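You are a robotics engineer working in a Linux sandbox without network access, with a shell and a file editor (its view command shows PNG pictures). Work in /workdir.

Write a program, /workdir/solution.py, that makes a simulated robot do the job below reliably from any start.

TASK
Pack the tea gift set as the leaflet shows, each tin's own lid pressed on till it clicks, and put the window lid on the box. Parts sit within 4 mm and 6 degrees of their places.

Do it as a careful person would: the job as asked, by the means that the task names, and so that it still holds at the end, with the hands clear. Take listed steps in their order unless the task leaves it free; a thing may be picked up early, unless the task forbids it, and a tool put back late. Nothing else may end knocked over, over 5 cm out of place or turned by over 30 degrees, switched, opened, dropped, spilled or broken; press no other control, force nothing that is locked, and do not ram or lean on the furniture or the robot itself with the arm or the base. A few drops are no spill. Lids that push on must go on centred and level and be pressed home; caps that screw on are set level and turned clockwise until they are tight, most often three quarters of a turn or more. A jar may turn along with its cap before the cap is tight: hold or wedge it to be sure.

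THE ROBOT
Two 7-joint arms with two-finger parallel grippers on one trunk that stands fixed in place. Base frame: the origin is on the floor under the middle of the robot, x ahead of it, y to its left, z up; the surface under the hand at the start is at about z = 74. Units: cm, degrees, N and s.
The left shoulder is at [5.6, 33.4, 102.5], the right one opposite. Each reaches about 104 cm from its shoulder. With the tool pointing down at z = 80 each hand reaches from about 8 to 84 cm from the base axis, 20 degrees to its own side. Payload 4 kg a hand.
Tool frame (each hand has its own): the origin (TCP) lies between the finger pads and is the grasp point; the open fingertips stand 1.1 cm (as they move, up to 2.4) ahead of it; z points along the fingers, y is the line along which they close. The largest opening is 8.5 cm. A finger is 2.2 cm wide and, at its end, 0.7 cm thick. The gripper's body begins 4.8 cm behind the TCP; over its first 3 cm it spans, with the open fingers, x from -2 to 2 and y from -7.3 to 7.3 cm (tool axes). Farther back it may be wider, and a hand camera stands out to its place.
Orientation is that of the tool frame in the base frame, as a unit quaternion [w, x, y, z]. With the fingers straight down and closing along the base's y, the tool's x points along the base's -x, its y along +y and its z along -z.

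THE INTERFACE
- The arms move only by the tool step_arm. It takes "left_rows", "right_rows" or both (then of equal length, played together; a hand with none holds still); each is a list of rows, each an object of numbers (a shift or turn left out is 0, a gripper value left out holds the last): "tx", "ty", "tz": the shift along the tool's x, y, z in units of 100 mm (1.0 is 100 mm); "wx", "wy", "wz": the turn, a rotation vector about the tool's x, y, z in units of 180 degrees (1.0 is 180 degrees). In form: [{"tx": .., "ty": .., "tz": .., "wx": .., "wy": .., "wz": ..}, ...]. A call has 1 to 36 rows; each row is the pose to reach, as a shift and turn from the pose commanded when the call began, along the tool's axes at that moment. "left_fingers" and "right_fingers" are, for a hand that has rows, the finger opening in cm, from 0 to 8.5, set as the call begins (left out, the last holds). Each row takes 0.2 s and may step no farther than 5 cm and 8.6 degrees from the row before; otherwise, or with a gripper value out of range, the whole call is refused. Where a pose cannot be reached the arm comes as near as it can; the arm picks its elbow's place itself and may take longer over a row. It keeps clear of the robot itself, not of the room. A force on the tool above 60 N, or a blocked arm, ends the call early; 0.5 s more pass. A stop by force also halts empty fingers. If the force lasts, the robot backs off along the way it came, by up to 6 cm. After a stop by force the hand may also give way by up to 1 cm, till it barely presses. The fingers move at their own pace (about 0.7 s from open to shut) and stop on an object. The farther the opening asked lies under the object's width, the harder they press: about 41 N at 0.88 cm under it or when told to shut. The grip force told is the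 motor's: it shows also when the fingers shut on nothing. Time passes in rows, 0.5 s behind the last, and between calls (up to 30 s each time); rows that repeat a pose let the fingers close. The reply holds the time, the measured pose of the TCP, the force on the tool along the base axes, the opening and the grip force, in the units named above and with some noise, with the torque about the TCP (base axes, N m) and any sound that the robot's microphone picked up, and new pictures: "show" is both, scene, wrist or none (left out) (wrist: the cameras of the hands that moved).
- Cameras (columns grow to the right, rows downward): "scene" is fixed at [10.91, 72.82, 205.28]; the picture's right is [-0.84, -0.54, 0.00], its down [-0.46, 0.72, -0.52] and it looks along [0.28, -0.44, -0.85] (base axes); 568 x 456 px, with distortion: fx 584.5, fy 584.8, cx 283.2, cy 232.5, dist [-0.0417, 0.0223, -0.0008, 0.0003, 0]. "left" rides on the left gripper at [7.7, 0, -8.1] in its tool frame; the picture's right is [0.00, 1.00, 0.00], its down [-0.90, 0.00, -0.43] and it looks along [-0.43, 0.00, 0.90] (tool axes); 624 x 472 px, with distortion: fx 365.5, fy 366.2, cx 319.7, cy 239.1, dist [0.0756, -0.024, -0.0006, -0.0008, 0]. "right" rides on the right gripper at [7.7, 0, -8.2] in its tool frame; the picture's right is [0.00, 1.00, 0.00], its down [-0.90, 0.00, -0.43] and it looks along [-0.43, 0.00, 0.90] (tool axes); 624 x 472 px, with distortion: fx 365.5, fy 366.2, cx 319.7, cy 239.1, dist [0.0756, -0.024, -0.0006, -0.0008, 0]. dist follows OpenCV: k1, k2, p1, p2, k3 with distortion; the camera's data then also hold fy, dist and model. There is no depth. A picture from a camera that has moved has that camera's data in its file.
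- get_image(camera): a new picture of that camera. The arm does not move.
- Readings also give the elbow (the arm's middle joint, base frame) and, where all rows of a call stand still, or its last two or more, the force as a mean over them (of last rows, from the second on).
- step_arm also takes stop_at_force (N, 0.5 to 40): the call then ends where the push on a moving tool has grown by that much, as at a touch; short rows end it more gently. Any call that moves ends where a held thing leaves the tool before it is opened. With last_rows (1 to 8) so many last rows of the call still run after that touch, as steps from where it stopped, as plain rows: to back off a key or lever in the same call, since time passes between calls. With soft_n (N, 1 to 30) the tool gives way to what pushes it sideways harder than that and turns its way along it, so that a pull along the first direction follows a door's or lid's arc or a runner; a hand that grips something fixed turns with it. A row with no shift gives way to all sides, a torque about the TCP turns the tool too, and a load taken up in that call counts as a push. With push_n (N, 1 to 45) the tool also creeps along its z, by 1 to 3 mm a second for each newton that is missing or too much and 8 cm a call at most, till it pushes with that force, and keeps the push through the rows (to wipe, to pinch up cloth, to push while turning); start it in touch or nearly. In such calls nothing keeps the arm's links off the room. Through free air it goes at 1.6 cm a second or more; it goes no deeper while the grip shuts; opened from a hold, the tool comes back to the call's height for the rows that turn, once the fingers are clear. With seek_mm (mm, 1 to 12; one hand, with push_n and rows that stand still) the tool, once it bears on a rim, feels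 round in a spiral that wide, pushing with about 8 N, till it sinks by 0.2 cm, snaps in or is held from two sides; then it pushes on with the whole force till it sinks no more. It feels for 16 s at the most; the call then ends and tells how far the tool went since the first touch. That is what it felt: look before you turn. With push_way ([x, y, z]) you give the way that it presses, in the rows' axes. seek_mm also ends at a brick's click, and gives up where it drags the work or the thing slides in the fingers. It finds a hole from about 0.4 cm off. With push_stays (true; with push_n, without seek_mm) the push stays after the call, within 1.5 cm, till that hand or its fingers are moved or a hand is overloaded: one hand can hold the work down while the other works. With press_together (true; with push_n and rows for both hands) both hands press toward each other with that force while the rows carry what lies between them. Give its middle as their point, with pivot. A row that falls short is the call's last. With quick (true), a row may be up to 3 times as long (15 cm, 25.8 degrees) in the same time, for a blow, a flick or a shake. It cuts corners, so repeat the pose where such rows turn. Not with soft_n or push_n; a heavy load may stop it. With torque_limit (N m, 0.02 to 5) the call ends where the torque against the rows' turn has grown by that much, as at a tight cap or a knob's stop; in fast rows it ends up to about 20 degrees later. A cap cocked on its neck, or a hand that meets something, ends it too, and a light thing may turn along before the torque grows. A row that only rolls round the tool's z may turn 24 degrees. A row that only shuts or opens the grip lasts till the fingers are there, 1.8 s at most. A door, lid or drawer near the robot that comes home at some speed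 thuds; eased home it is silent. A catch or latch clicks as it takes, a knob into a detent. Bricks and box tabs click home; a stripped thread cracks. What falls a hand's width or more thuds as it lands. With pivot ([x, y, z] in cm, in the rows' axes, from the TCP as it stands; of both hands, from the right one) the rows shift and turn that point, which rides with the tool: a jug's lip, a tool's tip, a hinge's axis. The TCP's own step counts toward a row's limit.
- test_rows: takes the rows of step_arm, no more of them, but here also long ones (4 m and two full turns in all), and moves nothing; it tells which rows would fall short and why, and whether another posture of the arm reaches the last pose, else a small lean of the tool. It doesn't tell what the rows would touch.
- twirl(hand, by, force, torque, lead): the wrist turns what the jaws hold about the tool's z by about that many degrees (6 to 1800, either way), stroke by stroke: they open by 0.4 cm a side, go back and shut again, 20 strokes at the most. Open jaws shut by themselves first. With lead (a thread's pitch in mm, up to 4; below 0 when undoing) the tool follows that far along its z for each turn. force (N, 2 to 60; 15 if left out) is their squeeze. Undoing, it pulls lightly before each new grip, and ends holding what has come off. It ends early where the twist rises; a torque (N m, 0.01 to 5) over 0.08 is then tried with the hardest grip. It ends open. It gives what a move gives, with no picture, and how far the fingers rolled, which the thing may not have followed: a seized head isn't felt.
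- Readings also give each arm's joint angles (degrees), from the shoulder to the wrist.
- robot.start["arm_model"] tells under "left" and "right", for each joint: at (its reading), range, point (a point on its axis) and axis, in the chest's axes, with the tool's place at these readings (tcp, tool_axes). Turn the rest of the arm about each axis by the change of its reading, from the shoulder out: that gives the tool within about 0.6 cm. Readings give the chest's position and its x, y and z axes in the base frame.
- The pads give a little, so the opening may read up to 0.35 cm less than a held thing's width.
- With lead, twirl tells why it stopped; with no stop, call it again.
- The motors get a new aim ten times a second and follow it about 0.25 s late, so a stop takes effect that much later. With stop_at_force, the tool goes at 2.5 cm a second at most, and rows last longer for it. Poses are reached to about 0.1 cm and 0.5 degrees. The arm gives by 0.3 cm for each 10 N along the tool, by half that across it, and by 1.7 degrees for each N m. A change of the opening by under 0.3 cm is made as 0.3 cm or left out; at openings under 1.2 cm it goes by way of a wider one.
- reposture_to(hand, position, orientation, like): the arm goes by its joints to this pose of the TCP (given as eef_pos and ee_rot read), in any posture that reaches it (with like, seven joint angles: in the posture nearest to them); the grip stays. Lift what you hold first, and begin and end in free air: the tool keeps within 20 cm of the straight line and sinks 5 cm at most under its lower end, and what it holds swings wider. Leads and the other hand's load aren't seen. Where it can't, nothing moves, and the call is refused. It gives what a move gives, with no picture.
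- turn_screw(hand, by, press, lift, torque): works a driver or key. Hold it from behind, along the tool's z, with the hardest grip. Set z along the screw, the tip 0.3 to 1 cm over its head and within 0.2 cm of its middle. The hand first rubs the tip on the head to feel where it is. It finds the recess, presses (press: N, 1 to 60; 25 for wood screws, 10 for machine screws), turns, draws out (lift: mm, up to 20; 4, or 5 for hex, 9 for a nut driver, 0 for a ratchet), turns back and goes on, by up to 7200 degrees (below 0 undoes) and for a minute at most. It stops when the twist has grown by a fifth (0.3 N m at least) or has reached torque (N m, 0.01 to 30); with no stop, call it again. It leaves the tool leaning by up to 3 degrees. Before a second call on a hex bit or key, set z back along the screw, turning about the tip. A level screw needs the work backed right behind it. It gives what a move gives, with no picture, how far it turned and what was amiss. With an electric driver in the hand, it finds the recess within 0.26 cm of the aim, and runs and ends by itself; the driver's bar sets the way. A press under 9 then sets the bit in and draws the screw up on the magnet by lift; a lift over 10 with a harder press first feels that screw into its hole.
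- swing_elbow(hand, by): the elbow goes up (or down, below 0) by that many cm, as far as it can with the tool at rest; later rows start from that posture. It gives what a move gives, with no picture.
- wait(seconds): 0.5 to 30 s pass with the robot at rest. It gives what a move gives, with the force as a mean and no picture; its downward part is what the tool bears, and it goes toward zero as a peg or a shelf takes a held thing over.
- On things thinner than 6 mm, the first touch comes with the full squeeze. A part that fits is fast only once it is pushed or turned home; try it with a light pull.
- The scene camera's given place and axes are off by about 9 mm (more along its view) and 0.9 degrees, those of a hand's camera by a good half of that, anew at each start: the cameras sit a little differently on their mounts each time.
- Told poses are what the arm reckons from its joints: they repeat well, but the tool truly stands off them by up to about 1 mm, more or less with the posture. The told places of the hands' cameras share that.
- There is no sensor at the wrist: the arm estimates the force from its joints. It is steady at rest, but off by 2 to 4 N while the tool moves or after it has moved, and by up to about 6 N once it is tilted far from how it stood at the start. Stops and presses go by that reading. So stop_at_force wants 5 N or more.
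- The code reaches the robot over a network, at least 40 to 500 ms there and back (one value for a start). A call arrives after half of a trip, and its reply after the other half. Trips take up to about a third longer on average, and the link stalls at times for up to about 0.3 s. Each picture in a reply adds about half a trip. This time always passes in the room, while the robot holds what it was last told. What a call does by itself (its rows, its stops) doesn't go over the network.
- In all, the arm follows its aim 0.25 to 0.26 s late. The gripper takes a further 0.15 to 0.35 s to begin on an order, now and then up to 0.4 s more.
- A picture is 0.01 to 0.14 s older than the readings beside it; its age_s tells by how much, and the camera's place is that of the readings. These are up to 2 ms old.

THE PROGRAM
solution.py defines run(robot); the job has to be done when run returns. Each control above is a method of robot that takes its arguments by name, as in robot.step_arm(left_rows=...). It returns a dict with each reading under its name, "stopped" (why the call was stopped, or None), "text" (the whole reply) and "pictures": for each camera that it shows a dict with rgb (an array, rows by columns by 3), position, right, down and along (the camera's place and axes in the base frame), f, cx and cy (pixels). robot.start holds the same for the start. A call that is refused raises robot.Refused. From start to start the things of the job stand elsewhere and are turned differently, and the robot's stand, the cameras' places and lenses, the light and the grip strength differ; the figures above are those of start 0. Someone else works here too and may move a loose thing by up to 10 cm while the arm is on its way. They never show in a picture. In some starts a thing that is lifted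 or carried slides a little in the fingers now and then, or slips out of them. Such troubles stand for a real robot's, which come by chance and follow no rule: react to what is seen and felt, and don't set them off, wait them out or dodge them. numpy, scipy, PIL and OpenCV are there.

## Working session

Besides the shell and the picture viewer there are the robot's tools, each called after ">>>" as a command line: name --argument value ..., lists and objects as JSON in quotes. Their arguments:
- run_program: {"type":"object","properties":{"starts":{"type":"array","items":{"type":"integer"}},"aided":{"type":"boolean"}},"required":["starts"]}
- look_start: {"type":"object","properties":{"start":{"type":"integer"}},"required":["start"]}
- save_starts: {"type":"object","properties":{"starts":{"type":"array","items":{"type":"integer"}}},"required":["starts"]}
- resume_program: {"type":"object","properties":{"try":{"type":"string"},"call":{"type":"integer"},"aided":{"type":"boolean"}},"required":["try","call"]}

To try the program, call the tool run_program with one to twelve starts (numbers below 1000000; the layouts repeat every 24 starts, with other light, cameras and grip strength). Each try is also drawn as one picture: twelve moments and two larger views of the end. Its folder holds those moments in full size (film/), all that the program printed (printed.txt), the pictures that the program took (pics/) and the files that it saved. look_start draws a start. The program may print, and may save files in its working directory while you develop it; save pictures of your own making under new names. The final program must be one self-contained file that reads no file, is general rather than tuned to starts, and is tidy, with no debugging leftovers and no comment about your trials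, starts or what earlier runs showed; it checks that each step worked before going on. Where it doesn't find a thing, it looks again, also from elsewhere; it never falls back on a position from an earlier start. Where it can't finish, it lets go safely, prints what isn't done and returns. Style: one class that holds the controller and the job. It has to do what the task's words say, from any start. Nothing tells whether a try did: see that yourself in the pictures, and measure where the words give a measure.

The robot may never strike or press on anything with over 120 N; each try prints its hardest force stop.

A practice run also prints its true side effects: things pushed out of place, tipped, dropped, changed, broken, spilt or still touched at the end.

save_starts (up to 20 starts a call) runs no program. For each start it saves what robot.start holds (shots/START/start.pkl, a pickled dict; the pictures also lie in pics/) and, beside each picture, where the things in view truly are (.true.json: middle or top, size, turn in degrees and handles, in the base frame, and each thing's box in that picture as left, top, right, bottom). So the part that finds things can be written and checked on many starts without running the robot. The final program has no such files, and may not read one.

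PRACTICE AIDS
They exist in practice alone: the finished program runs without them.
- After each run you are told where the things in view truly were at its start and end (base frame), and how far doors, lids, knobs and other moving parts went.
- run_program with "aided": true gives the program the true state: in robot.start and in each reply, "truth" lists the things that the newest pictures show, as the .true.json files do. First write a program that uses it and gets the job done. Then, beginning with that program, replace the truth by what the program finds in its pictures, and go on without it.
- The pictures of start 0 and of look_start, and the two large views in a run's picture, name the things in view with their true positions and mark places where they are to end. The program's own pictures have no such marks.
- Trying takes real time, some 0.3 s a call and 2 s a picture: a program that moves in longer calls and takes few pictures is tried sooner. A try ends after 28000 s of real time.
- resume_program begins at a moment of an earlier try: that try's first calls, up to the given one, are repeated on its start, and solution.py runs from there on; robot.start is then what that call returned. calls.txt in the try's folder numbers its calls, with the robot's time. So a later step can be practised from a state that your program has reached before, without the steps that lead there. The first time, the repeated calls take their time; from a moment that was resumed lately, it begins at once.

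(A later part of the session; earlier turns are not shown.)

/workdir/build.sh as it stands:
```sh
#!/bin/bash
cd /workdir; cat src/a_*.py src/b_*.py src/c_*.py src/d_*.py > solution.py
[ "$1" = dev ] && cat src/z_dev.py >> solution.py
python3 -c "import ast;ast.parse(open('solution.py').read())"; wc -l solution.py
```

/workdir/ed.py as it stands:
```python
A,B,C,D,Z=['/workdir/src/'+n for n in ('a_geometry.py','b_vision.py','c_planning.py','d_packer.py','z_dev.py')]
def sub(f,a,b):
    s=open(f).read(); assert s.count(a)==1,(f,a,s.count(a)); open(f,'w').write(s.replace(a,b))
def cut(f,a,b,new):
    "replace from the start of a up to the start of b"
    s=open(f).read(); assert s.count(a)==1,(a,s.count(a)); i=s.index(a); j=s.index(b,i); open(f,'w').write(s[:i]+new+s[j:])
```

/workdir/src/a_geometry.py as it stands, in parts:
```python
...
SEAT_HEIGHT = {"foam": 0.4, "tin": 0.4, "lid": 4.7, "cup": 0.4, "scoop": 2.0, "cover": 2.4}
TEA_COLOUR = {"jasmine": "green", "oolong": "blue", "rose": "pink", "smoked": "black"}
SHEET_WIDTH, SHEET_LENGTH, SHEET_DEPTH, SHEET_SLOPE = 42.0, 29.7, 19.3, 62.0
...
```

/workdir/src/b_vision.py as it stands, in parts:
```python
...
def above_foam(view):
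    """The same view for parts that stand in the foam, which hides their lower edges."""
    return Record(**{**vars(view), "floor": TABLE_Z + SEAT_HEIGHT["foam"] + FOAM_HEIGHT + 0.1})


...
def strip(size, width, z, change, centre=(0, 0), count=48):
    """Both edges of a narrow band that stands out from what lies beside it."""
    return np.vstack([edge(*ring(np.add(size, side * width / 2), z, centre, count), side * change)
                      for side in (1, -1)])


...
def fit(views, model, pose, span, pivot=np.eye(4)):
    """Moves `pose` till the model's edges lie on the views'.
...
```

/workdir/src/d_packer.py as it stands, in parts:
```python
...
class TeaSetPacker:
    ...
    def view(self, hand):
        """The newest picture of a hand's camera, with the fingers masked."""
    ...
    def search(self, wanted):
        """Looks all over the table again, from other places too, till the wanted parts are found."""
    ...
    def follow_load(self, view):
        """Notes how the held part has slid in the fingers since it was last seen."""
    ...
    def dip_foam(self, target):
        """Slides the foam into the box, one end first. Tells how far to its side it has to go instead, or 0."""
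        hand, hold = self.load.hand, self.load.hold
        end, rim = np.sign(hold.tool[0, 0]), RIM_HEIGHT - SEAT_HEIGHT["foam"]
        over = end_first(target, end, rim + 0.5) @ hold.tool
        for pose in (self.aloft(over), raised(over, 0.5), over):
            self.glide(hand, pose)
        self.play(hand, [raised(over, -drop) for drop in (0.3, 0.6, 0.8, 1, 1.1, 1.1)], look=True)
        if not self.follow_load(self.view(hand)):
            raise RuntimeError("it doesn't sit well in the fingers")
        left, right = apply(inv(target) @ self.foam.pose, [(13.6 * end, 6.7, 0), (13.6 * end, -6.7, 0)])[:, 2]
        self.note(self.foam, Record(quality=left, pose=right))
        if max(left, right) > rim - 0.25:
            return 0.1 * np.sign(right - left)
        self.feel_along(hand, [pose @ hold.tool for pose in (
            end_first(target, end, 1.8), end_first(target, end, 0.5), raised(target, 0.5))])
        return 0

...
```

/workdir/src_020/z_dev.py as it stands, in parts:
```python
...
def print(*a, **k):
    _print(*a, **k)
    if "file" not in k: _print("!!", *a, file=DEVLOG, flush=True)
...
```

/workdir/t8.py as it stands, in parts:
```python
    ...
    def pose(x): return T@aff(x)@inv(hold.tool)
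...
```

>>> run_program --starts '[104,108,111,112,113,114,115,116]' --aided true

```text
start 104: the program ran to its end; ended at 666 s after 239 calls; force stops 0; side effects: none; picture: runs/021_start104/film.png
truly, at the start (base frame, cm): tea set box middle [64.6, 6.3, 76.0], turned -101.0 degrees; foam insert middle [64.7, 50.6, 75.2], turned -177.0 degrees; jasmine tea tin middle [37.8, -6.4, 76.6], turned -84.0 degrees; oolong tea tin middle [39.3, 33.8, 76.6], turned 76.0 degrees; rose tea tin middle [69.5, -17.4, 76.6], turned 18.0 degrees; smoked tea tin middle [64.7, 28.3, 76.6], turned -61.0 degrees; tasting cup middle [82.2, 33.1, 75.9], turned 178.0 degrees; tasting cup middle [77.3, -20.3, 75.9], turned -129.0 degrees; tasting cup middle [49.4, 27.3, 75.9], turned -172.0 degrees; bamboo scoop middle [46.6, -29.2, 74.9], turned -95.0 degrees; window lid middle [65.5, -39.8, 77.2], turned 179.0 degrees; jasmine tin lid middle [73.3, 33.6, 74.6], turned -94.0 degrees; oolong tin lid middle [49.5, -7.8, 74.6], turned -72.0 degrees; rose tin lid middle [47.5, 18.2, 74.6], turned -175.0 degrees; smoked tin lid middle [54.0, -19.8, 74.6], turned -76.0 degrees; leaflet middle [89.3, 5.9, 87.3], turned -92.0 degrees
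truly, at the end (base frame, cm): tea set box middle [64.7, 6.3, 76.0], turned -100.0 degrees; foam insert middle [64.8, 6.2, 75.6], turned -101.0 degrees; jasmine tea tin middle [69.8, 15.4, 77.0], turned -59.0 degrees; oolong tea tin middle [68.6, 8.9, 77.0], turned 102.0 degrees; smoked tea tin middle [66.2, -4.1, 77.0], turned -84.0 degrees; tasting cup middle [63.4, 17.0, 76.3], turned -138.0 degrees; tasting cup middle [62.4, 11.4, 76.3], turned -134.0 degrees; tasting cup middle [61.1, 5.6, 76.3], turned 171.0 degrees; window lid middle [64.7, 6.3, 79.6], turned -100.0 degrees; jasmine tin lid middle [69.8, 15.4, 79.3], turned -111.0 degrees; oolong tin lid middle [68.6, 8.9, 79.3], turned -50.0 degrees; rose tin lid middle [67.4, 2.3, 79.3], turned -126.0 degrees; smoked tin lid middle [66.2, -4.1, 79.3], turned -63.0 degrees
rose lid: the fingers didn't get it well
The set is packed and closed.

start 108: the program ran to its end; ended at 590 s after 210 calls; force stops 0; side effects: none; picture: runs/021_start108/film.png
truly, at the start (base frame, cm): tea set box middle [46.7, -3.6, 76.0], turned 161.0 degrees; foam insert middle [62.3, 36.6, 75.2], turned 177.0 degrees; jasmine tea tin middle [57.5, -22.7, 76.6], turned -148.0 degrees; oolong tea tin middle [72.2, 10.1, 76.6], turned 134.0 degrees; rose tea tin middle [66.8, -29.1, 76.6], turned -16.0 degrees; smoked tea tin middle [74.2, 19.9, 76.6], turned 28.0 degrees; tasting cup middle [70.5, -5.4, 75.9], turned -75.0 degrees; tasting cup middle [46.3, -21.0, 75.9], turned -7.0 degrees; tasting cup middle [45.8, 19.0, 75.9], turned -113.0 degrees; bamboo scoop middle [40.5, -31.4, 74.9], turned -171.0 degrees; window lid middle [66.7, -52.8, 77.2], turned -180.0 degrees; jasmine tin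 lid middle [64.4, 18.6, 74.6], turned -162.0 degrees; oolong tin lid middle [74.8, -15.3, 74.6], turned -5.0 degrees; rose tin lid middle [55.1, 18.0, 74.6], turned 69.0 degrees; smoked tin lid middle [73.4, -37.4, 74.6], turned -61.0 degrees; leaflet middle [89.2, -8.7, 87.3], turned -89.0 degrees
truly, at the end (base frame, cm): tea set box middle [46.8, -3.7, 76.0], turned 161.0 degrees; foam insert middle [46.8, -3.7, 75.6], turned -19.0 degrees; jasmine tea tin middle [38.6, 2.6, 77.0], turned 25.0 degrees; oolong tea tin middle [44.7, 0.4, 77.0], turned 84.0 degrees; rose tea tin middle [50.9, -1.7, 77.0], turned 66.0 degrees; smoked tea tin middle [57.2, -4.0, 77.0], turned -21.0 degrees; tasting cup middle [35.9, -3.4, 76.3], turned -178.0 degrees; tasting cup middle [41.2, -5.4, 76.3], turned -14.0 degrees; tasting cup middle [46.8, -7.4, 76.3], turned -144.0 degrees; bamboo scoop middle [54.0, -9.7, 76.9], turned 161.0 degrees; window lid middle [46.8, -3.6, 79.6], turned 161.0 degrees; jasmine tin lid middle [38.6, 2.6, 79.3], turned 166.0 degrees; oolong tin lid middle [44.7, 0.4, 79.3], turned 5.0 degrees; rose tin lid middle [50.9, -1.7, 79.3], turned 49.0 degrees; smoked tin lid middle [57.2, -4.0, 79.3], turned -61.0 degrees
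The set is packed and closed.

start 111: the program ran to its end; ended at 710 s after 256 calls; force stops 0; side effects: none; picture: runs/021_start111/film.png
truly, at the start (base frame, cm): tea set box middle [47.8, -6.7, 76.0], turned 13.0 degrees; foam insert middle [51.4, 44.8, 75.2], turned 1.0 degrees; jasmine tea tin middle [73.4, -39.6, 76.6], turned 125.0 degrees; oolong tea tin middle [64.8, 10.2, 76.6], turned 16.0 degrees; rose tea tin middle [72.5, -10.7, 76.6], turned 88.0 degrees; smoked tea tin middle [36.0, 9.9, 76.6], turned -32.0 degrees; tasting cup middle [87.9, 37.3, 75.9], turned 42.0 degrees; tasting cup middle [62.6, -25.0, 75.9], turned 19.0 degrees; tasting cup middle [60.3, 18.3, 75.9], turned 149.0 degrees; bamboo scoop middle [39.2, -26.1, 74.9], turned -77.0 degrees; window lid middle [51.1, -50.5, 77.2], turned 14.0 degrees; jasmine tin lid middle [33.3, 19.5, 74.6], turned 166.0 degrees; oolong tin lid middle [53.8, -33.3, 74.6], turned 24.0 degrees; rose tin lid middle [69.5, 33.7, 74.6], turned -7.0 degrees; smoked tin lid middle [70.7, -28.7, 74.6], turned -65.0 degrees; leaflet middle [89.7, -3.0, 87.3], turned -90.0 degrees
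truly, at the end (base frame, cm): tea set box middle [47.9, -6.7, 76.0], turned 14.0 degrees; foam insert middle [47.9, -6.7, 75.6], turned -166.0 degrees; jasmine tea tin middle [58.3, -7.6, 77.0], turned 167.0 degrees; rose tea tin middle [45.4, -10.7, 77.0], turned 114.0 degrees; smoked tea tin middle [39.0, -12.1, 77.0], turned 36.0 degrees; tasting cup middle [57.2, -0.9, 76.3], turned 92.0 degrees; tasting cup middle [51.5, -2.3, 76.3], turned 57.0 degrees; tasting cup middle [45.9, -3.7, 76.3], turned 144.0 degrees; window lid middle [47.9, -6.6, 79.6], turned 14.0 degrees; jasmine tin lid middle [58.3, -7.6, 79.3], turned 122.0 degrees; oolong tin lid middle [51.8, -9.1, 79.3], turned 50.0 degrees; rose tin lid middle [45.4, -10.7, 79.3], turned -36.0 degrees; smoked tin lid middle [39.0, -12.1, 79.3], turned -39.0 degrees
foam insert: it slipped out of the fingers
jasmine lid: the fingers didn't get it well
The set is packed and closed.

start 112: the program ran to its end; ended at 735 s after 245 calls; force stops 0; side effects: none; picture: runs/021_start112/film.png
truly, at the start (base frame, cm): tea set box middle [49.8, 0.5, 76.0], turned -81.0 degrees; foam insert middle [70.8, 44.8, 75.2], turned 17.0 degrees; jasmine tea tin middle [67.0, -3.2, 76.6], turned -103.0 degrees; oolong tea tin middle [76.3, 20.8, 76.6], turned -161.0 degrees; rose tea tin middle [84.8, -28.1, 76.6], turned -144.0 degrees; smoked tea tin middle [66.4, 10.6, 76.6], turned -120.0 degrees; tasting cup middle [62.3, 27.1, 75.9], turned -22.0 degrees; tasting cup middle [64.3, -12.1, 75.9], turned -64.0 degrees; tasting cup middle [81.8, 28.1, 75.9], turned 89.0 degrees; bamboo scoop middle [53.2, -29.3, 74.9], turned -93.0 degrees; window lid middle [81.3, -45.0,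 77.2], turned -15.0 degrees; jasmine tin lid middle [66.8, 20.0, 74.6], turned 179.0 degrees; oolong tin lid middle [43.8, -26.1, 74.6], turned 59.0 degrees; rose tin lid middle [75.9, 6.2, 74.6], turned 133.0 degrees; smoked tin lid middle [63.4, -26.2, 74.6], turned -62.0 degrees
truly, at the end (base frame, cm): tea set box middle [49.9, 0.4, 76.0], turned -80.0 degrees; foam insert middle [50.1, 0.4, 75.6], turned -80.0 degrees; jasmine tea tin middle [51.4, 10.7, 77.0], turned -3.0 degrees; oolong tea tin middle [52.6, 4.2, 77.0], turned -85.0 degrees; rose tea tin middle [53.7, -2.4, 77.0], turned -99.0 degrees; smoked tea tin middle [54.8, -8.8, 77.0], turned -26.0 degrees; tasting cup middle [45.0, 10.1, 76.3], turned -30.0 degrees; tasting cup middle [45.9, 4.3, 76.3], turned -61.0 degrees; tasting cup middle [46.8, -1.4, 76.3], turned -21.0 degrees; bamboo scoop middle [48.1, -8.9, 76.9], turned -80.0 degrees; window lid middle [50.0, 0.4, 79.6], turned 100.0 degrees; jasmine tin lid middle [51.4, 10.7, 79.3], turned 166.0 degrees; oolong tin lid middle [52.6, 4.2, 79.3], turned 86.0 degrees; rose tin lid middle [53.7, -2.4, 79.3], turned 118.0 degrees; smoked tin lid middle [54.8, -8.8, 79.3], turned -41.0 degrees
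The set is packed and closed.

start 113: the program ran to its end; ended at 628 s after 243 calls; force stops 0; side effects: none; picture: runs/021_start113/film.png
truly, at the start (base frame, cm): tea set box middle [56.2, -5.2, 76.0], turned -92.0 degrees; foam insert middle [73.7, 42.5, 75.2], turned 171.0 degrees; jasmine tea tin middle [78.1, -38.0, 76.6], turned -72.0 degrees; oolong tea tin middle [69.8, -2.5, 76.6], turned -85.0 degrees; rose tea tin middle [56.7, -32.3, 76.6], turned -9.0 degrees; smoked tea tin middle [72.3, 14.3, 76.6], turned -130.0 degrees; tasting cup middle [78.4, 26.7, 75.9], turned 81.0 degrees; tasting cup middle [34.0, -14.8, 75.9], turned 179.0 degrees; tasting cup middle [70.6, 5.3, 75.9], turned 63.0 degrees; bamboo scoop middle [71.5, -24.5, 74.9], turned -158.0 degrees; window lid middle [56.4, -48.6, 77.2], turned 20.0 degrees; jasmine tin lid middle [45.8, 27.5, 74.6], turned 99.0 degrees; oolong tin lid middle [69.2, -13.9, 74.6], turned -9.0 degrees; rose tin lid middle [59.2, 16.0, 74.6], turned 87.0 degrees; smoked tin lid middle [41.7, -6.0, 74.6], turned -132.0 degrees
truly, at the end (base frame, cm): tea set box middle [56.4, -5.3, 76.0], turned -92.0 degrees; foam insert middle [56.5, -5.3, 75.6], turned -92.0 degrees; jasmine tea tin middle [60.0, 4.5, 77.0], turned -50.0 degrees; oolong tea tin middle [59.9, -2.1, 77.0], turned -100.0 degrees; rose tea tin middle [59.6, -8.7, 77.0], turned 1.0 degrees; smoked tea tin middle [59.4, -15.2, 77.0], turned -127.0 degrees; tasting cup middle [53.1, -6.4, 76.3], turned 62.0 degrees; tasting cup middle [53.5, 5.2, 76.3], turned 71.0 degrees; tasting cup middle [53.3, -0.6, 76.3], turned 68.0 degrees; bamboo scoop middle [52.8, -14.0, 76.9], turned -92.0 degrees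; window lid middle [56.4, -5.2, 79.6], turned 88.0 degrees; jasmine tin lid middle [60.0, 4.5, 79.3], turned 81.0 degrees; oolong tin lid middle [59.9, -2.1, 79.3], turned 13.0 degrees; rose tin lid middle [59.6, -8.7, 79.3], turned 66.0 degrees; smoked tin lid middle [59.4, -15.2, 79.3], turned -148.0 degrees
The set is packed and closed.

start 114: the program ran to its end; ended at 599 s after 208 calls; force stops 0; side effects: none; picture: runs/021_start114/film.png
truly, at the start (base frame, cm): tea set box middle [59.1, 7.4, 76.0], turned -90.0 degrees; foam insert middle [63.2, 51.7, 75.2], turned -4.0 degrees; jasmine tea tin middle [73.3, -0.5, 76.6], turned -137.0 degrees; oolong tea tin middle [66.2, 26.4, 76.6], turned 174.0 degrees; rose tea tin middle [72.4, -10.4, 76.6], turned -162.0 degrees; smoked tea tin middle [48.1, 33.0, 76.6], turned -5.0 degrees; tasting cup middle [38.9, 14.7, 75.9], turned 94.0 degrees; tasting cup middle [32.0, -16.0, 75.9], turned 77.0 degrees; tasting cup middle [75.0, 12.2, 75.9], turned -98.0 degrees; bamboo scoop middle [45.6, -0.6, 74.9], turned 83.0 degrees; window lid middle [64.3, -32.7, 77.2], turned -11.0 degrees; jasmine tin lid middle [77.6, 34.5, 74.6], turned -61.0 degrees; oolong tin lid middle [53.2, -16.2, 74.6], turned -46.0 degrees; rose tin lid middle [58.1, 31.4, 74.6], turned -60.0 degrees; smoked tin lid middle [64.1, -12.0, 74.6], turned -6.0 degrees
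truly, at the end (base frame, cm): tea set box middle [59.4, 7.3, 76.0], turned -89.0 degrees; foam insert middle [59.4, 7.3, 75.6], turned -89.0 degrees; jasmine tea tin middle [62.4, 17.2, 77.0], turned -142.0 degrees; oolong tea tin middle [62.7, 10.5, 77.0], turned -172.0 degrees; rose tea tin middle [62.6, 4.1, 77.0], turned -173.0 degrees; tasting cup middle [55.9, 17.8, 76.3], turned 100.0 degrees; tasting cup middle [56.0, 6.0, 76.3], turned 60.0 degrees; tasting cup middle [56.1, 11.8, 76.3], turned -97.0 degrees; bamboo scoop middle [56.2, -1.5, 76.9], turned 91.0 degrees; window lid middle [59.4, 7.3, 79.6], turned 91.0 degrees; jasmine tin lid middle [62.4, 17.2, 79.3], turned -78.0 degrees; oolong tin lid middle [62.7, 10.5, 79.3], turned -26.0 degrees; rose tin lid middle [62.6, 4.1, 79.3], turned -89.0 degrees; smoked tin lid middle [62.8, -2.6, 79.3], turned -24.0 degrees
The set is packed and closed.

start 115: the program ran to its end; ended at 564 s after 216 calls; force stops 0; side effects: none; picture: runs/021_start115/film.png
truly, at the start (base frame, cm): tea set box middle [58.5, 7.0, 76.0], turned -90.0 degrees; foam insert middle [66.5, 47.2, 75.2], turned 79.0 degrees; jasmine tea tin middle [71.9, -16.9, 76.6], turned 72.0 degrees; oolong tea tin middle [45.4, 16.7, 76.6], turned -102.0 degrees; rose tea tin middle [44.3, -18.6, 76.6], turned -169.0 degrees; smoked tea tin middle [71.7, 6.7, 76.6], turned 95.0 degrees; tasting cup middle [63.1, 26.6, 75.9], turned -163.0 degrees; tasting cup middle [66.5, -25.7, 75.9], turned -98.0 degrees; tasting cup middle [43.1, 42.0, 75.9], turned 100.0 degrees; bamboo scoop middle [40.6, -26.5, 74.9], turned -147.0 degrees; window lid middle [68.3, -41.2, 77.2], turned 10.0 degrees; jasmine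 tin lid middle [40.5, 28.0, 74.6], turned 139.0 degrees; oolong tin lid middle [63.3, -15.6, 74.6], turned 123.0 degrees; rose tin lid middle [39.7, 5.7, 74.6], turned 60.0 degrees; smoked tin lid middle [55.6, -15.1, 74.6], turned -95.0 degrees
truly, at the end (base frame, cm): tea set box middle [58.5, 7.1, 76.0], turned -90.0 degrees; foam insert middle [58.5, 7.1, 75.6], turned -90.0 degrees; jasmine tea tin middle [61.7, 17.0, 77.0], turned 84.0 degrees; oolong tea tin middle [61.7, 10.5, 77.0], turned -18.0 degrees; rose tea tin middle [61.7, 3.8, 77.0], turned -175.0 degrees; smoked tea tin middle [61.8, -2.7, 77.0], turned 95.0 degrees; tasting cup middle [55.2, 5.8, 76.3], turned -175.0 degrees; tasting cup middle [55.1, 11.7, 76.3], turned -92.0 degrees; bamboo scoop middle [55.2, -1.8, 76.9], turned -89.0 degrees; window lid middle [58.6, 7.1, 79.6], turned 90.0 degrees; oolong tin lid middle [61.7, 10.5, 79.3], turned 147.0 degrees; rose tin lid middle [61.7, 3.8, 79.3], turned 72.0 degrees; smoked tin lid middle [61.8, -2.7, 79.3], turned -82.0 degrees
The set is packed and closed.

start 116: the program ran to its end; ended at 644 s after 241 calls; force stops 0; side effects: none; picture: runs/021_start116/film.png
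truly, at the start (base frame, cm): tea set box middle [52.2, 5.1, 76.0], turned -167.0 degrees; foam insert middle [70.0, 43.7, 75.2], turned -4.0 degrees; jasmine tea tin middle [52.2, -28.0, 76.6], turned 127.0 degrees; oolong tea tin middle [72.9, -7.0, 76.6], turned -12.0 degrees; rose tea tin middle [70.2, -20.4, 76.6], turned 57.0 degrees; smoked tea tin middle [74.7, 27.3, 76.6], turned 124.0 degrees; tasting cup middle [60.5, 29.7, 75.9], turned 161.0 degrees; tasting cup middle [59.8, -19.8, 75.9], turned 20.0 degrees; tasting cup middle [72.9, 16.9, 75.9], turned 44.0 degrees; bamboo scoop middle [46.4, -10.2, 74.9], turned -3.0 degrees; window lid middle [79.4, -50.4, 77.2], turned 22.0 degrees; jasmine tin lid middle [51.6, 27.3, 74.6], turned 85.0 degrees; oolong tin lid middle [76.7, 4.7, 74.6], turned 89.0 degrees; rose tin lid middle [88.0, 28.2, 74.6], turned -92.0 degrees; smoked tin lid middle [59.9, -11.7, 74.6], turned 146.0 degrees
truly, at the end (base frame, cm): tea set box middle [52.3, 5.1, 76.0], turned -167.0 degrees; foam insert middle [52.4, 5.0, 75.6], turned -167.0 degrees; jasmine tea tin middle [62.9, 4.1, 77.0], turned 159.0 degrees; oolong tea tin middle [56.3, 2.6, 77.0], turned 12.0 degrees; rose tea tin middle [49.9, 1.1, 77.0], turned 84.0 degrees; smoked tea tin middle [43.4, -0.2, 77.0], turned -153.0 degrees; tasting cup middle [56.1, 9.4, 76.3], turned 143.0 degrees; tasting cup middle [50.5, 8.1, 76.3], turned 43.0 degrees; tasting cup middle [61.7, 10.6, 76.3], turned 135.0 degrees; bamboo scoop middle [43.1, 6.4, 76.9], turned 13.0 degrees; window lid middle [52.4, 5.1, 79.6], turned 13.0 degrees; jasmine tin lid middle [62.9, 4.1, 79.3], turned 62.0 degrees; oolong tin lid middle [56.3, 2.6, 79.3], turned 78.0 degrees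; rose tin lid middle [49.9, 1.1, 79.3], turned -140.0 degrees; smoked tin lid middle [43.4, -0.2, 79.3], turned 171.0 degrees
cup 3: the fingers didn't get it well
The set is packed and closed.
```

```bash
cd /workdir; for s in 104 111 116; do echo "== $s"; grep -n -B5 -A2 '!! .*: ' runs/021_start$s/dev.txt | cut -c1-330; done
```

```text
== 104
68-[112 326]     left at [69.04  8.49 82.55] e [ 0.03 -0.01  0.56] F [0.9, -0.2, 2.8] : touch 
69-[115 330]     left at [69.1   8.42 82.35] e [ 0.09 -0.08  1.8 ] F [-7.5, 2.6, 25.7]  {'heard': 'snap'}
70-[115 330] TAKE rose lid left tilt 7 from [47.55 18.15 74.  ] cost 5.9
71-[117 334]   note rose lid q 0.72 [ 0.12 -0.01  0.  ]
72-[120 342]   load NOT SEEN q 0.06 gap 4.08 [ 4.89 -3.55  0.05] tilt 0.1/0
73:!! rose lid: the fingers didn't get it well
74-[140 396] STOCK True box [ 0.05 -0.08  0.  ] dyaw 0.5 tilt 0.0/0 [('rose lid', [42.8, 21.6]), ('smoked lid', [54.0, -19.9]), ('cup 1', [82.2, 33.0]), ('cup 2', [77.3, -20.4]), ('cup 3', [49.4, 27.3]), ('scoop', [46.5, -29.3]), ('window lid', [65.5, -39.8])]
75-[140 396] TAKE rose lid left tilt 7 from [42.82 21.63 74.  ] cost 5.9
== 111
4-[25 86] TAKE foam insert left tilt 21 from [51.26 44.85 74.  ] cost 6.5
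5-[27 106]   note foam insert q 1.00 [0.03 0.07 0.  ]
6-[30 114]   load q 1.00 moved [-0.02  0.24 -0.02] [0.1 0.1 0.7] | fit [-0.01  0.19 -0.02] dyaw -0.1 tilt 0.4/0 | before [ 0.02 -0.05 -0.  ] dyaw -0.8 tilt 0.4/0 gap 5.79
7-[32 118]   DROP [('foam insert', [50.2, 39.1, 75.2], 0)]
8-[32 118]     left at [47.97 34.83 84.42] e [ 4.53 20.77  0.02] F [0.0, 1.6, -1.1] : the held thing left the tool; the commanded pose is now the measured one 
9:!! foam insert: it slipped out of the fingers
10-[50 165] STOCK True box [-0.12 -0.09  0.  ] dyaw 0.3 tilt 0.0/0 [('foam insert', [50.1, 39.1]), ('jasmine tin', [73.3, -39.7]), ('oolong tin', [64.6, 10.2]), ('rose tin', [72.3, -10.8]), ('smoked tin', [35.8, 9.8]), ('jasmine lid', [33.1, 19.4]), ('oolong lid', [53.7, -33.4]), ('rose lid', [69.3, 33.8]), ('smoked lid', [70.5,
11-[50 165] TAKE foam insert left tilt 21 from [50.06 39.14 74.  ] cost 6.5
--
49-[107 331]     right at [ 39.06 -12.25  79.53] e [0.05 0.05 0.35] F [-0.8, 0.9, 3.0] d): touch 
50-[107 331]   load q 0.54 moved [-0.04  0.01  0.03] [ 0. -0. -0.] | fit [-0.09 -0.22 -0.09] tilt 0.3/0 | before [-0.19 -0.13 -0.  ] tilt 0.3/0 gap 5.0
51-[108 333] TAKE jasmine lid right tilt 0 from [33.13 19.42 74.  ] cost 5.8
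52-[110 338]   note jasmine lid q 1.00 [ 0.   -0.08  0.  ]
53-[113 346]   load NOT SEEN q 0.11 gap 4.08 [-0.77 -5.25  0.05] tilt 0.1/0
54:!! jasmine lid: the fingers didn't get it well
55-[133 399] STOCK True box [-0.12 -0.06  0.  ] dyaw -0.2 tilt 0.0/0 [('jasmine lid', [33.8, 24.6]), ('oolong lid', [53.6, -33.4]), ('rose lid', [69.3, 33.8]), ('smoked lid', [70.5, -28.8]), ('cup 1', [87.8, 37.3]), ('cup 2', [62.4, -25.1]), ('cup 3', [60.2, 18.3]), ('scoop', [39.0, -26.2]), ('window lid', [50.9, -50.7])]
56-[133 399] TAKE jasmine lid right tilt 0 from [33.75 24.56 74.  ] cost 5.9
== 116
114-[178 471]   load q 0.81 moved [-0.02  0.01 -0.05] [-0. -0. -0.] | fit [ 0.06 -0.1   0.03] tilt 0.0/0 | before [ 0.04 -0.1   0.02] tilt 0.0/0 gap 4.41
115-[179 473]     left at [56.16  9.29 79.28] e [ 0.   -0.05  0.37] F [-0.3, 1.4, 0.4]  
116-[179 473] TAKE cup 3 right tilt 0 from [ 59.78 -19.76  74.  ] cost 5.6
117-[182 483]   note cup 3 q 0.98 [-0.04  0.03  0.  ]
118-[185 489]   load NOT SEEN q 0.15 gap 3.61 [ 3.72 -5.71  0.  ] tilt 0.1/0
119:!! cup 3: the fingers didn't get it well
120-[205 542] STOCK True box [-0.02 -0.    0.  ] dyaw -0.1 tilt 0.0/0 [('cup 3', [56.0, -13.9]), ('scoop', [46.3, -10.2]), ('window lid', [79.4, -50.3])]
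121-[205 542] TAKE cup 3 right tilt 0 from [ 56.03 -13.9   74.  ] cost 5.6
```

```bash
cd /workdir && cat > sumdev.py <<'E'
import sys,re,glob,numpy as np
def arr(s): return np.array([float(x) for x in s.split()])
for f in sorted(sum([glob.glob(f'/workdir/runs/{a}*/dev.txt') for a in sys.argv[1:]],[])):
    out=[];part='';k=0;minq=1;qn=''
    for l in open(f):
        m=re.search(r'TAKE (.*) (left|right)',l)
        if m: part=m[1];k=0
        m=re.search(r'load q (\S+) moved \[(.*?)\] \[(.*?)\] \| fit (\[(.*?)\]|\?).*before (\[(.*?)\]|\?)',l)
        if m:
            k+=1; q=float(m[1]); mv=arr(m[2]); tu=arr(m[3])
            if q<minq: minq,qn=q,f'{part}#{k}'
            if (k>1 and (np.linalg.norm(mv)>0.25 or np.linalg.norm(tu)>2.5)) or (m[7] and np.linalg.norm(arr(m[7])[:2])>0.4): out.append(f"{part}#{k} q{q} mv{mv} tu{tu} fit[{m[5]}] before[{m[7]}]")
        m=re.search(r'note (.*) q (\S+)',l)
        if m and float(m[2])<0.56: out.append(f'low {m[1]} {m[2]}')
        if '!!' in l and 'packed and closed' not in l or 'NOT SEEN' in l or 'DROP' in l or 'swing' in l: out.append(l.strip()[:130])
    print(f.split('/')[-2],f'min load q {minq} {qn}'); [print('    ',o) for o in out]
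E
python3 sumdev.py 021 020_start1{02,05,07,10}
```

```text
020_start102 min load q 0.48 rose tin#3
     low smoked lid 0.50
020_start105 min load q 0.52 smoked tin#2
     foam insert#2 q0.99 mv[ 0.   -0.18  0.07] tu[-0.3 -1.8  2.9] fit[-0.15 -0.05  0.  ] before[ 0.03 -0.08 -0.07]
     scoop#3 q1.0 mv[-0.17 -0.02  0.32] tu[-0.   7.3 -0. ] fit[ 0.09 -0.1   0.31] before[ 0.06 -0.13 -0.07]
     scoop#4 q0.86 mv[ 0.07 -0.   -0.12] tu[-0.  -2.8  0. ] fit[ 0.14 -0.07  0.21] before[ 0.13 -0.17  0.26]
     scoop#5 q0.95 mv[-0.01  0.03  0.51] tu[-0.   2.6  0. ] fit[ 0.15 -0.1   0.55] before[ 0.18 -0.21 -0.04]
     scoop#6 q0.83 mv[ 0.13 -0.01 -0.25] tu[-0.  -4.4 -0. ] fit[ 0.11 -0.06  0.26] before[ 0.1  -0.16  0.45]
     scoop#7 q0.95 mv[ 0.05 -0.01 -0.31] tu[-0.  -4.3 -0. ] fit[ 0.15 -0.1  -0.1 ] before[ 0.15 -0.16  0.13]
020_start107 min load q 0.57 jasmine tin#3
     jasmine tin#2 q0.77 mv[-0.01 -0.04 -0.61] tu[ 0. -0. -0.] fit[-0.02 -0.21 -0.07] before[ 0.01 -0.12  0.65]
     window lid#2 q0.97 mv[-0.01 -0.02 -0.36] tu[0.2 0.1 0. ] fit[-0.04 -0.18 -0.08] before[-0.04 -0.14  0.28]
020_start110 min load q 0.51 rose tin#3
021_start104 min load q 0.59 smoked tin#3
     [120 342]   load NOT SEEN q 0.06 gap 4.08 [ 4.89 -3.55  0.05] tilt 0.1/0
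     !! rose lid: the fingers didn't get it well
     scoop#2 q0.92 mv[-0.16  0.23  0.02] tu[ 0.  -0.2  0. ] fit[-0.08 -0.11  0.09] before[ 0.18  0.   -0.05]
021_start108 min load q 0.46 rose tin#3
     jasmine tin#2 q0.92 mv[ 0.05  0.29 -0.03] tu[-0. -0. -0.] fit[ 0.04 -0.1  -0.12] before[-0.1   0.16 -0.  ]
021_start111 min load q 0.54 smoked tin#3
     [32 118]   DROP [('foam insert', [50.2, 39.1, 75.2], 0)]
     !! foam insert: it slipped out of the fingers
     [113 346]   load NOT SEEN q 0.11 gap 4.08 [-0.77 -5.25  0.05] tilt 0.1/0
     !! jasmine lid: the fingers didn't get it well
     low smoked lid 0.54
021_start112 min load q 0.51 smoked tin#3
     low smoked lid 0.50
     low jasmine lid 0.51
021_start113 min load q 0.45 rose tin#3
     low smoked lid 0.52
021_start114 min load q 0.52 smoked tin#3
     low smoked lid 0.52
021_start115 min load q 0.58 oolong tin#3
     low smoked lid 0.49
021_start116 min load q 0.47 smoked tin#5
     foam insert#3 q1.0 mv[0.12 0.19 0.01] tu[ 2.7 -2.   1.1] fit[ 0.04 -0.07  0.04] before[0.09 0.08 0.04]
     smoked tin#2 q0.56 mv[ 0.07  0.02 -0.42] tu[-0.  0. -0.] fit[-0.01  0.03  0.02] before[-0.01  0.01  0.52]
     smoked tin#3 q0.61 mv[ 0.24 -0.03  0.22] tu[ 0. -0. -0.] fit[0.08 0.22 0.25] before[-0.04  0.06  0.11]
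     smoked tin#4 q0.59 mv[-0.29  0.01 -0.34] tu[0. 0. 0.] fit[-0.01 -0.09 -0.04] before[0.16 0.2  0.38]
     low smoked lid 0.54
     [185 489]   load NOT SEEN q 0.15 gap 3.61 [ 3.72 -5.71  0.  ] tilt 0.1/0
     !! cup 3: the fingers didn't get it well
```

```bash
cd /workdir && awk '/TAKE smoked tin/,/TAKE jasmine lid/' runs/021_start116/dev.txt | cut -c1-230;  awk '/TAKE scoop/,/TAKE window/' runs/020_start105/dev.txt | cut -c1-230
```

```text
[77 232] TAKE smoked tin left tilt 7 from [74.71 27.31 74.  ] cost 5.5
[80 242]   note smoked tin q 0.67 [ 0.04 -0.04  0.  ]
[83 249]   load q 0.60 moved [-0.05  0.02 -0.08] [-0. -0.  0.] | fit [ 0.02  0.02 -0.08] tilt 0.0/0 | before [ 0.06 -0.01  0.  ] tilt 0.0/0 gap 4.9
[85 256]   load q 0.56 moved [ 0.07  0.02 -0.42] [-0.  0. -0.] | fit [-0.01  0.03  0.02] tilt 0.2/0 | before [-0.01  0.01  0.52] tilt 0.2/0 gap 4.9
[85 256]   note smoked tin q 1.00 
[85 256]   target box-true [-0.03  0.04  0.  ] dyaw -0.1 tilt 0.0/0 | local [-0.01  0.  ] | local-true [-0.03  0.04  0.  ] dyaw -0.1 tilt 0.0/0
[87 261]     left at [43.2  -0.33 80.13] e [0.03 0.04 0.46] F [0.2, 0.2, 0.6] ): touch 
[87 261]   load q 0.61 moved [ 0.24 -0.03  0.22] [ 0. -0. -0.] | fit [0.08 0.22 0.25] tilt 0.1/0 | before [-0.04  0.06  0.11] tilt 0.1/0 gap 4.9
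[89 265]   load q 0.59 moved [-0.29  0.01 -0.34] [0. 0. 0.] | fit [-0.01 -0.09 -0.04] tilt 0.2/0 | before [0.16 0.2  0.38] tilt 0.2/0 gap 4.9
[89 265]   note smoked tin q 1.00 
[89 265]   target box-true [-0.02  0.01  0.  ] dyaw -0.1 tilt 0.0/0 | local [-0.  0.] | local-true [-0.03  0.02  0.  ] dyaw -0.1 tilt 0.0/0
[91 271]     left at [43.25 -0.26 80.14] e [ 0.01 -0.02  0.34] F [0.5, 1.4, 1.0] ): touch 
[91 271]   load q 0.47 moved [-0.03  0.09 -0.04] [-0. -0. -0.] | fit [-0.1  -0.05 -0.13] tilt 0.2/0 | before [ 0.01 -0.03 -0.01] tilt 0.2/0 gap 4.9
[92 273] TAKE jasmine lid left tilt 0 from [51.58 27.24 74.  ] cost 5.6
[196 570] TAKE scoop right tilt 0 from [ 48.38 -23.86  74.  ] cost 7.6
[199 582]   note scoop q 0.96 [-0.02 -0.04  0.  ]
[202 590]   load q 0.93 moved [ 0.1  -0.03  0.07] [ 0.  -0.9 -0. ] | fit [ 0.13 -0.11  0.02] dyaw 0.3 tilt 0.9/0 | before [ 0.13 -0.21 -0.05] dyaw 0.3 tilt 0.1/0 gap 2.68
[204 594]   load q 0.86 moved [-0.05 -0.03  0.01] [-0.   0.1 -0. ] | fit [ 0.14 -0.06  0.1 ] dyaw -0.4 tilt 1.1/0 | before [ 0.11 -0.11  0.02] dyaw -0.4 tilt 0.2/0 gap 2.68
[204 594]   note scoop q 1.00 
[204 594]   target box-true [ 0.12 -0.15  0.  ] dyaw 0.6 tilt 0.0/0 | local [ 0.01 -0.07] | local-true [ 0.08 -0.14  0.  ] dyaw 0.4 tilt 0.0/0
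[206 600]     right at [ 61.43 -10.15  79.46] e [0.03 0.03 0.43] F [-0.7, 0.8, -0.5] d): touch 
[206 600]   load q 1.00 moved [-0.17 -0.02  0.32] [-0.   7.3 -0. ] | fit [ 0.09 -0.1   0.31] dyaw 0.2 tilt 6.3/3 | before [ 0.06 -0.13 -0.07] dyaw 0.2 tilt 0.1/3 gap 2.68
[208 604]   load q 0.86 moved [ 0.07 -0.   -0.12] [-0.  -2.8  0. ] | fit [ 0.14 -0.07  0.21] dyaw 0.2 tilt 3.4/3 | before [ 0.13 -0.17  0.26] dyaw 0.2 tilt 7.1/3 gap 2.68
[208 604]   note scoop q 1.00 
[208 604]   target box-true [ 0.12 -0.11  0.  ] dyaw 0.5 tilt 0.0/0 | local [ 0.01 -0.09] | local-true [ 0.16 -0.11  0.  ] dyaw 0.4 tilt 0.0/0
[210 610]     right at [ 61.42 -10.25  79.5 ] e [ 0.06 -0.09  0.66] F [0.0, 0.9, -0.6] d): touch 
[210 610]   load q 0.95 moved [-0.01  0.03  0.51] [-0.   2.6  0. ] | fit [ 0.15 -0.1   0.55] dyaw -0.4 tilt 1.9/5 | before [ 0.18 -0.21 -0.04] dyaw -0.4 tilt 0.2/5 gap 2.68
[212 614]   load q 0.83 moved [ 0.13 -0.01 -0.25] [-0.  -4.4 -0. ] | fit [ 0.11 -0.06  0.26] dyaw 0.2 tilt 1.9/1 | before [ 0.1  -0.16  0.45] dyaw 0.2 tilt 7.1/1 gap 2.68
[212 614]   note scoop q 1.00 
[212 614]   target box-true [ 0.12 -0.05  0.  ] dyaw 0.6 tilt 0.0/0 | local [ 0.02 -0.08] | local-true [ 0.15 -0.14  0.  ] dyaw 0.4 tilt 0.0/0
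[214 619]   load q 0.95 moved [ 0.05 -0.01 -0.31] [-0.  -4.3 -0. ] | fit [ 0.15 -0.1  -0.1 ] dyaw 0.3 tilt 5.1/1 | before [ 0.15 -0.16  0.13] dyaw 0.3 tilt 0.1/1 gap 2.68
[218 632]   note jasmine lid q 0.94 [ 0.14 -0.07 -0.22]
[218 632]   note oolong lid q 0.94 [ 0.15 -0.09 -0.33]
[218 632]   note rose lid q 0.97 [ 0.07 -0.17 -0.27]
[218 632]   note smoked lid q 0.97 [ 0.07 -0.19 -0.2 ]
[218 632]   note cup 1 q 0.97 [ 0.1  -0.11 -0.03]
[218 632]   note cup 2 q 0.98 [ 0.16 -0.04  0.02]
[218 632]   note cup 3 q 1.00 [ 0.14 -0.1   0.05]
[218 632]   note scoop q 0.94 [-0.09  0.11 -0.09]
[218 632] TAKE window lid right tilt 14 from [ 66.57 -51.74  74.  ] cost 10.4
```

```bash
cd /workdir && python3 - <<'E'
from ed import *
sub(A,'''TEA_COLOUR =''','''LEDGE_HEIGHT = {"foam": 1.0, "tin": 2.4, "lid": 0.9, "cup": 2.4, "scoop": 0.7, "cover": 1.6}    # of a part that misses its seat
TEA_COLOUR =''')
sub(D,'''            self.follow_load(self.view(hand))
            if part.pose[2, 3] - target[2, 3] < 0.3:''','''            self.follow_load(self.view(hand) if part is self.foam else above_foam(self.view(hand)))
            if part.pose[2, 3] - target[2, 3] < 0.4 * LEDGE_HEIGHT[part.kind]:''')
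E
./build.sh dev
```

```text
1374 solution.py
```

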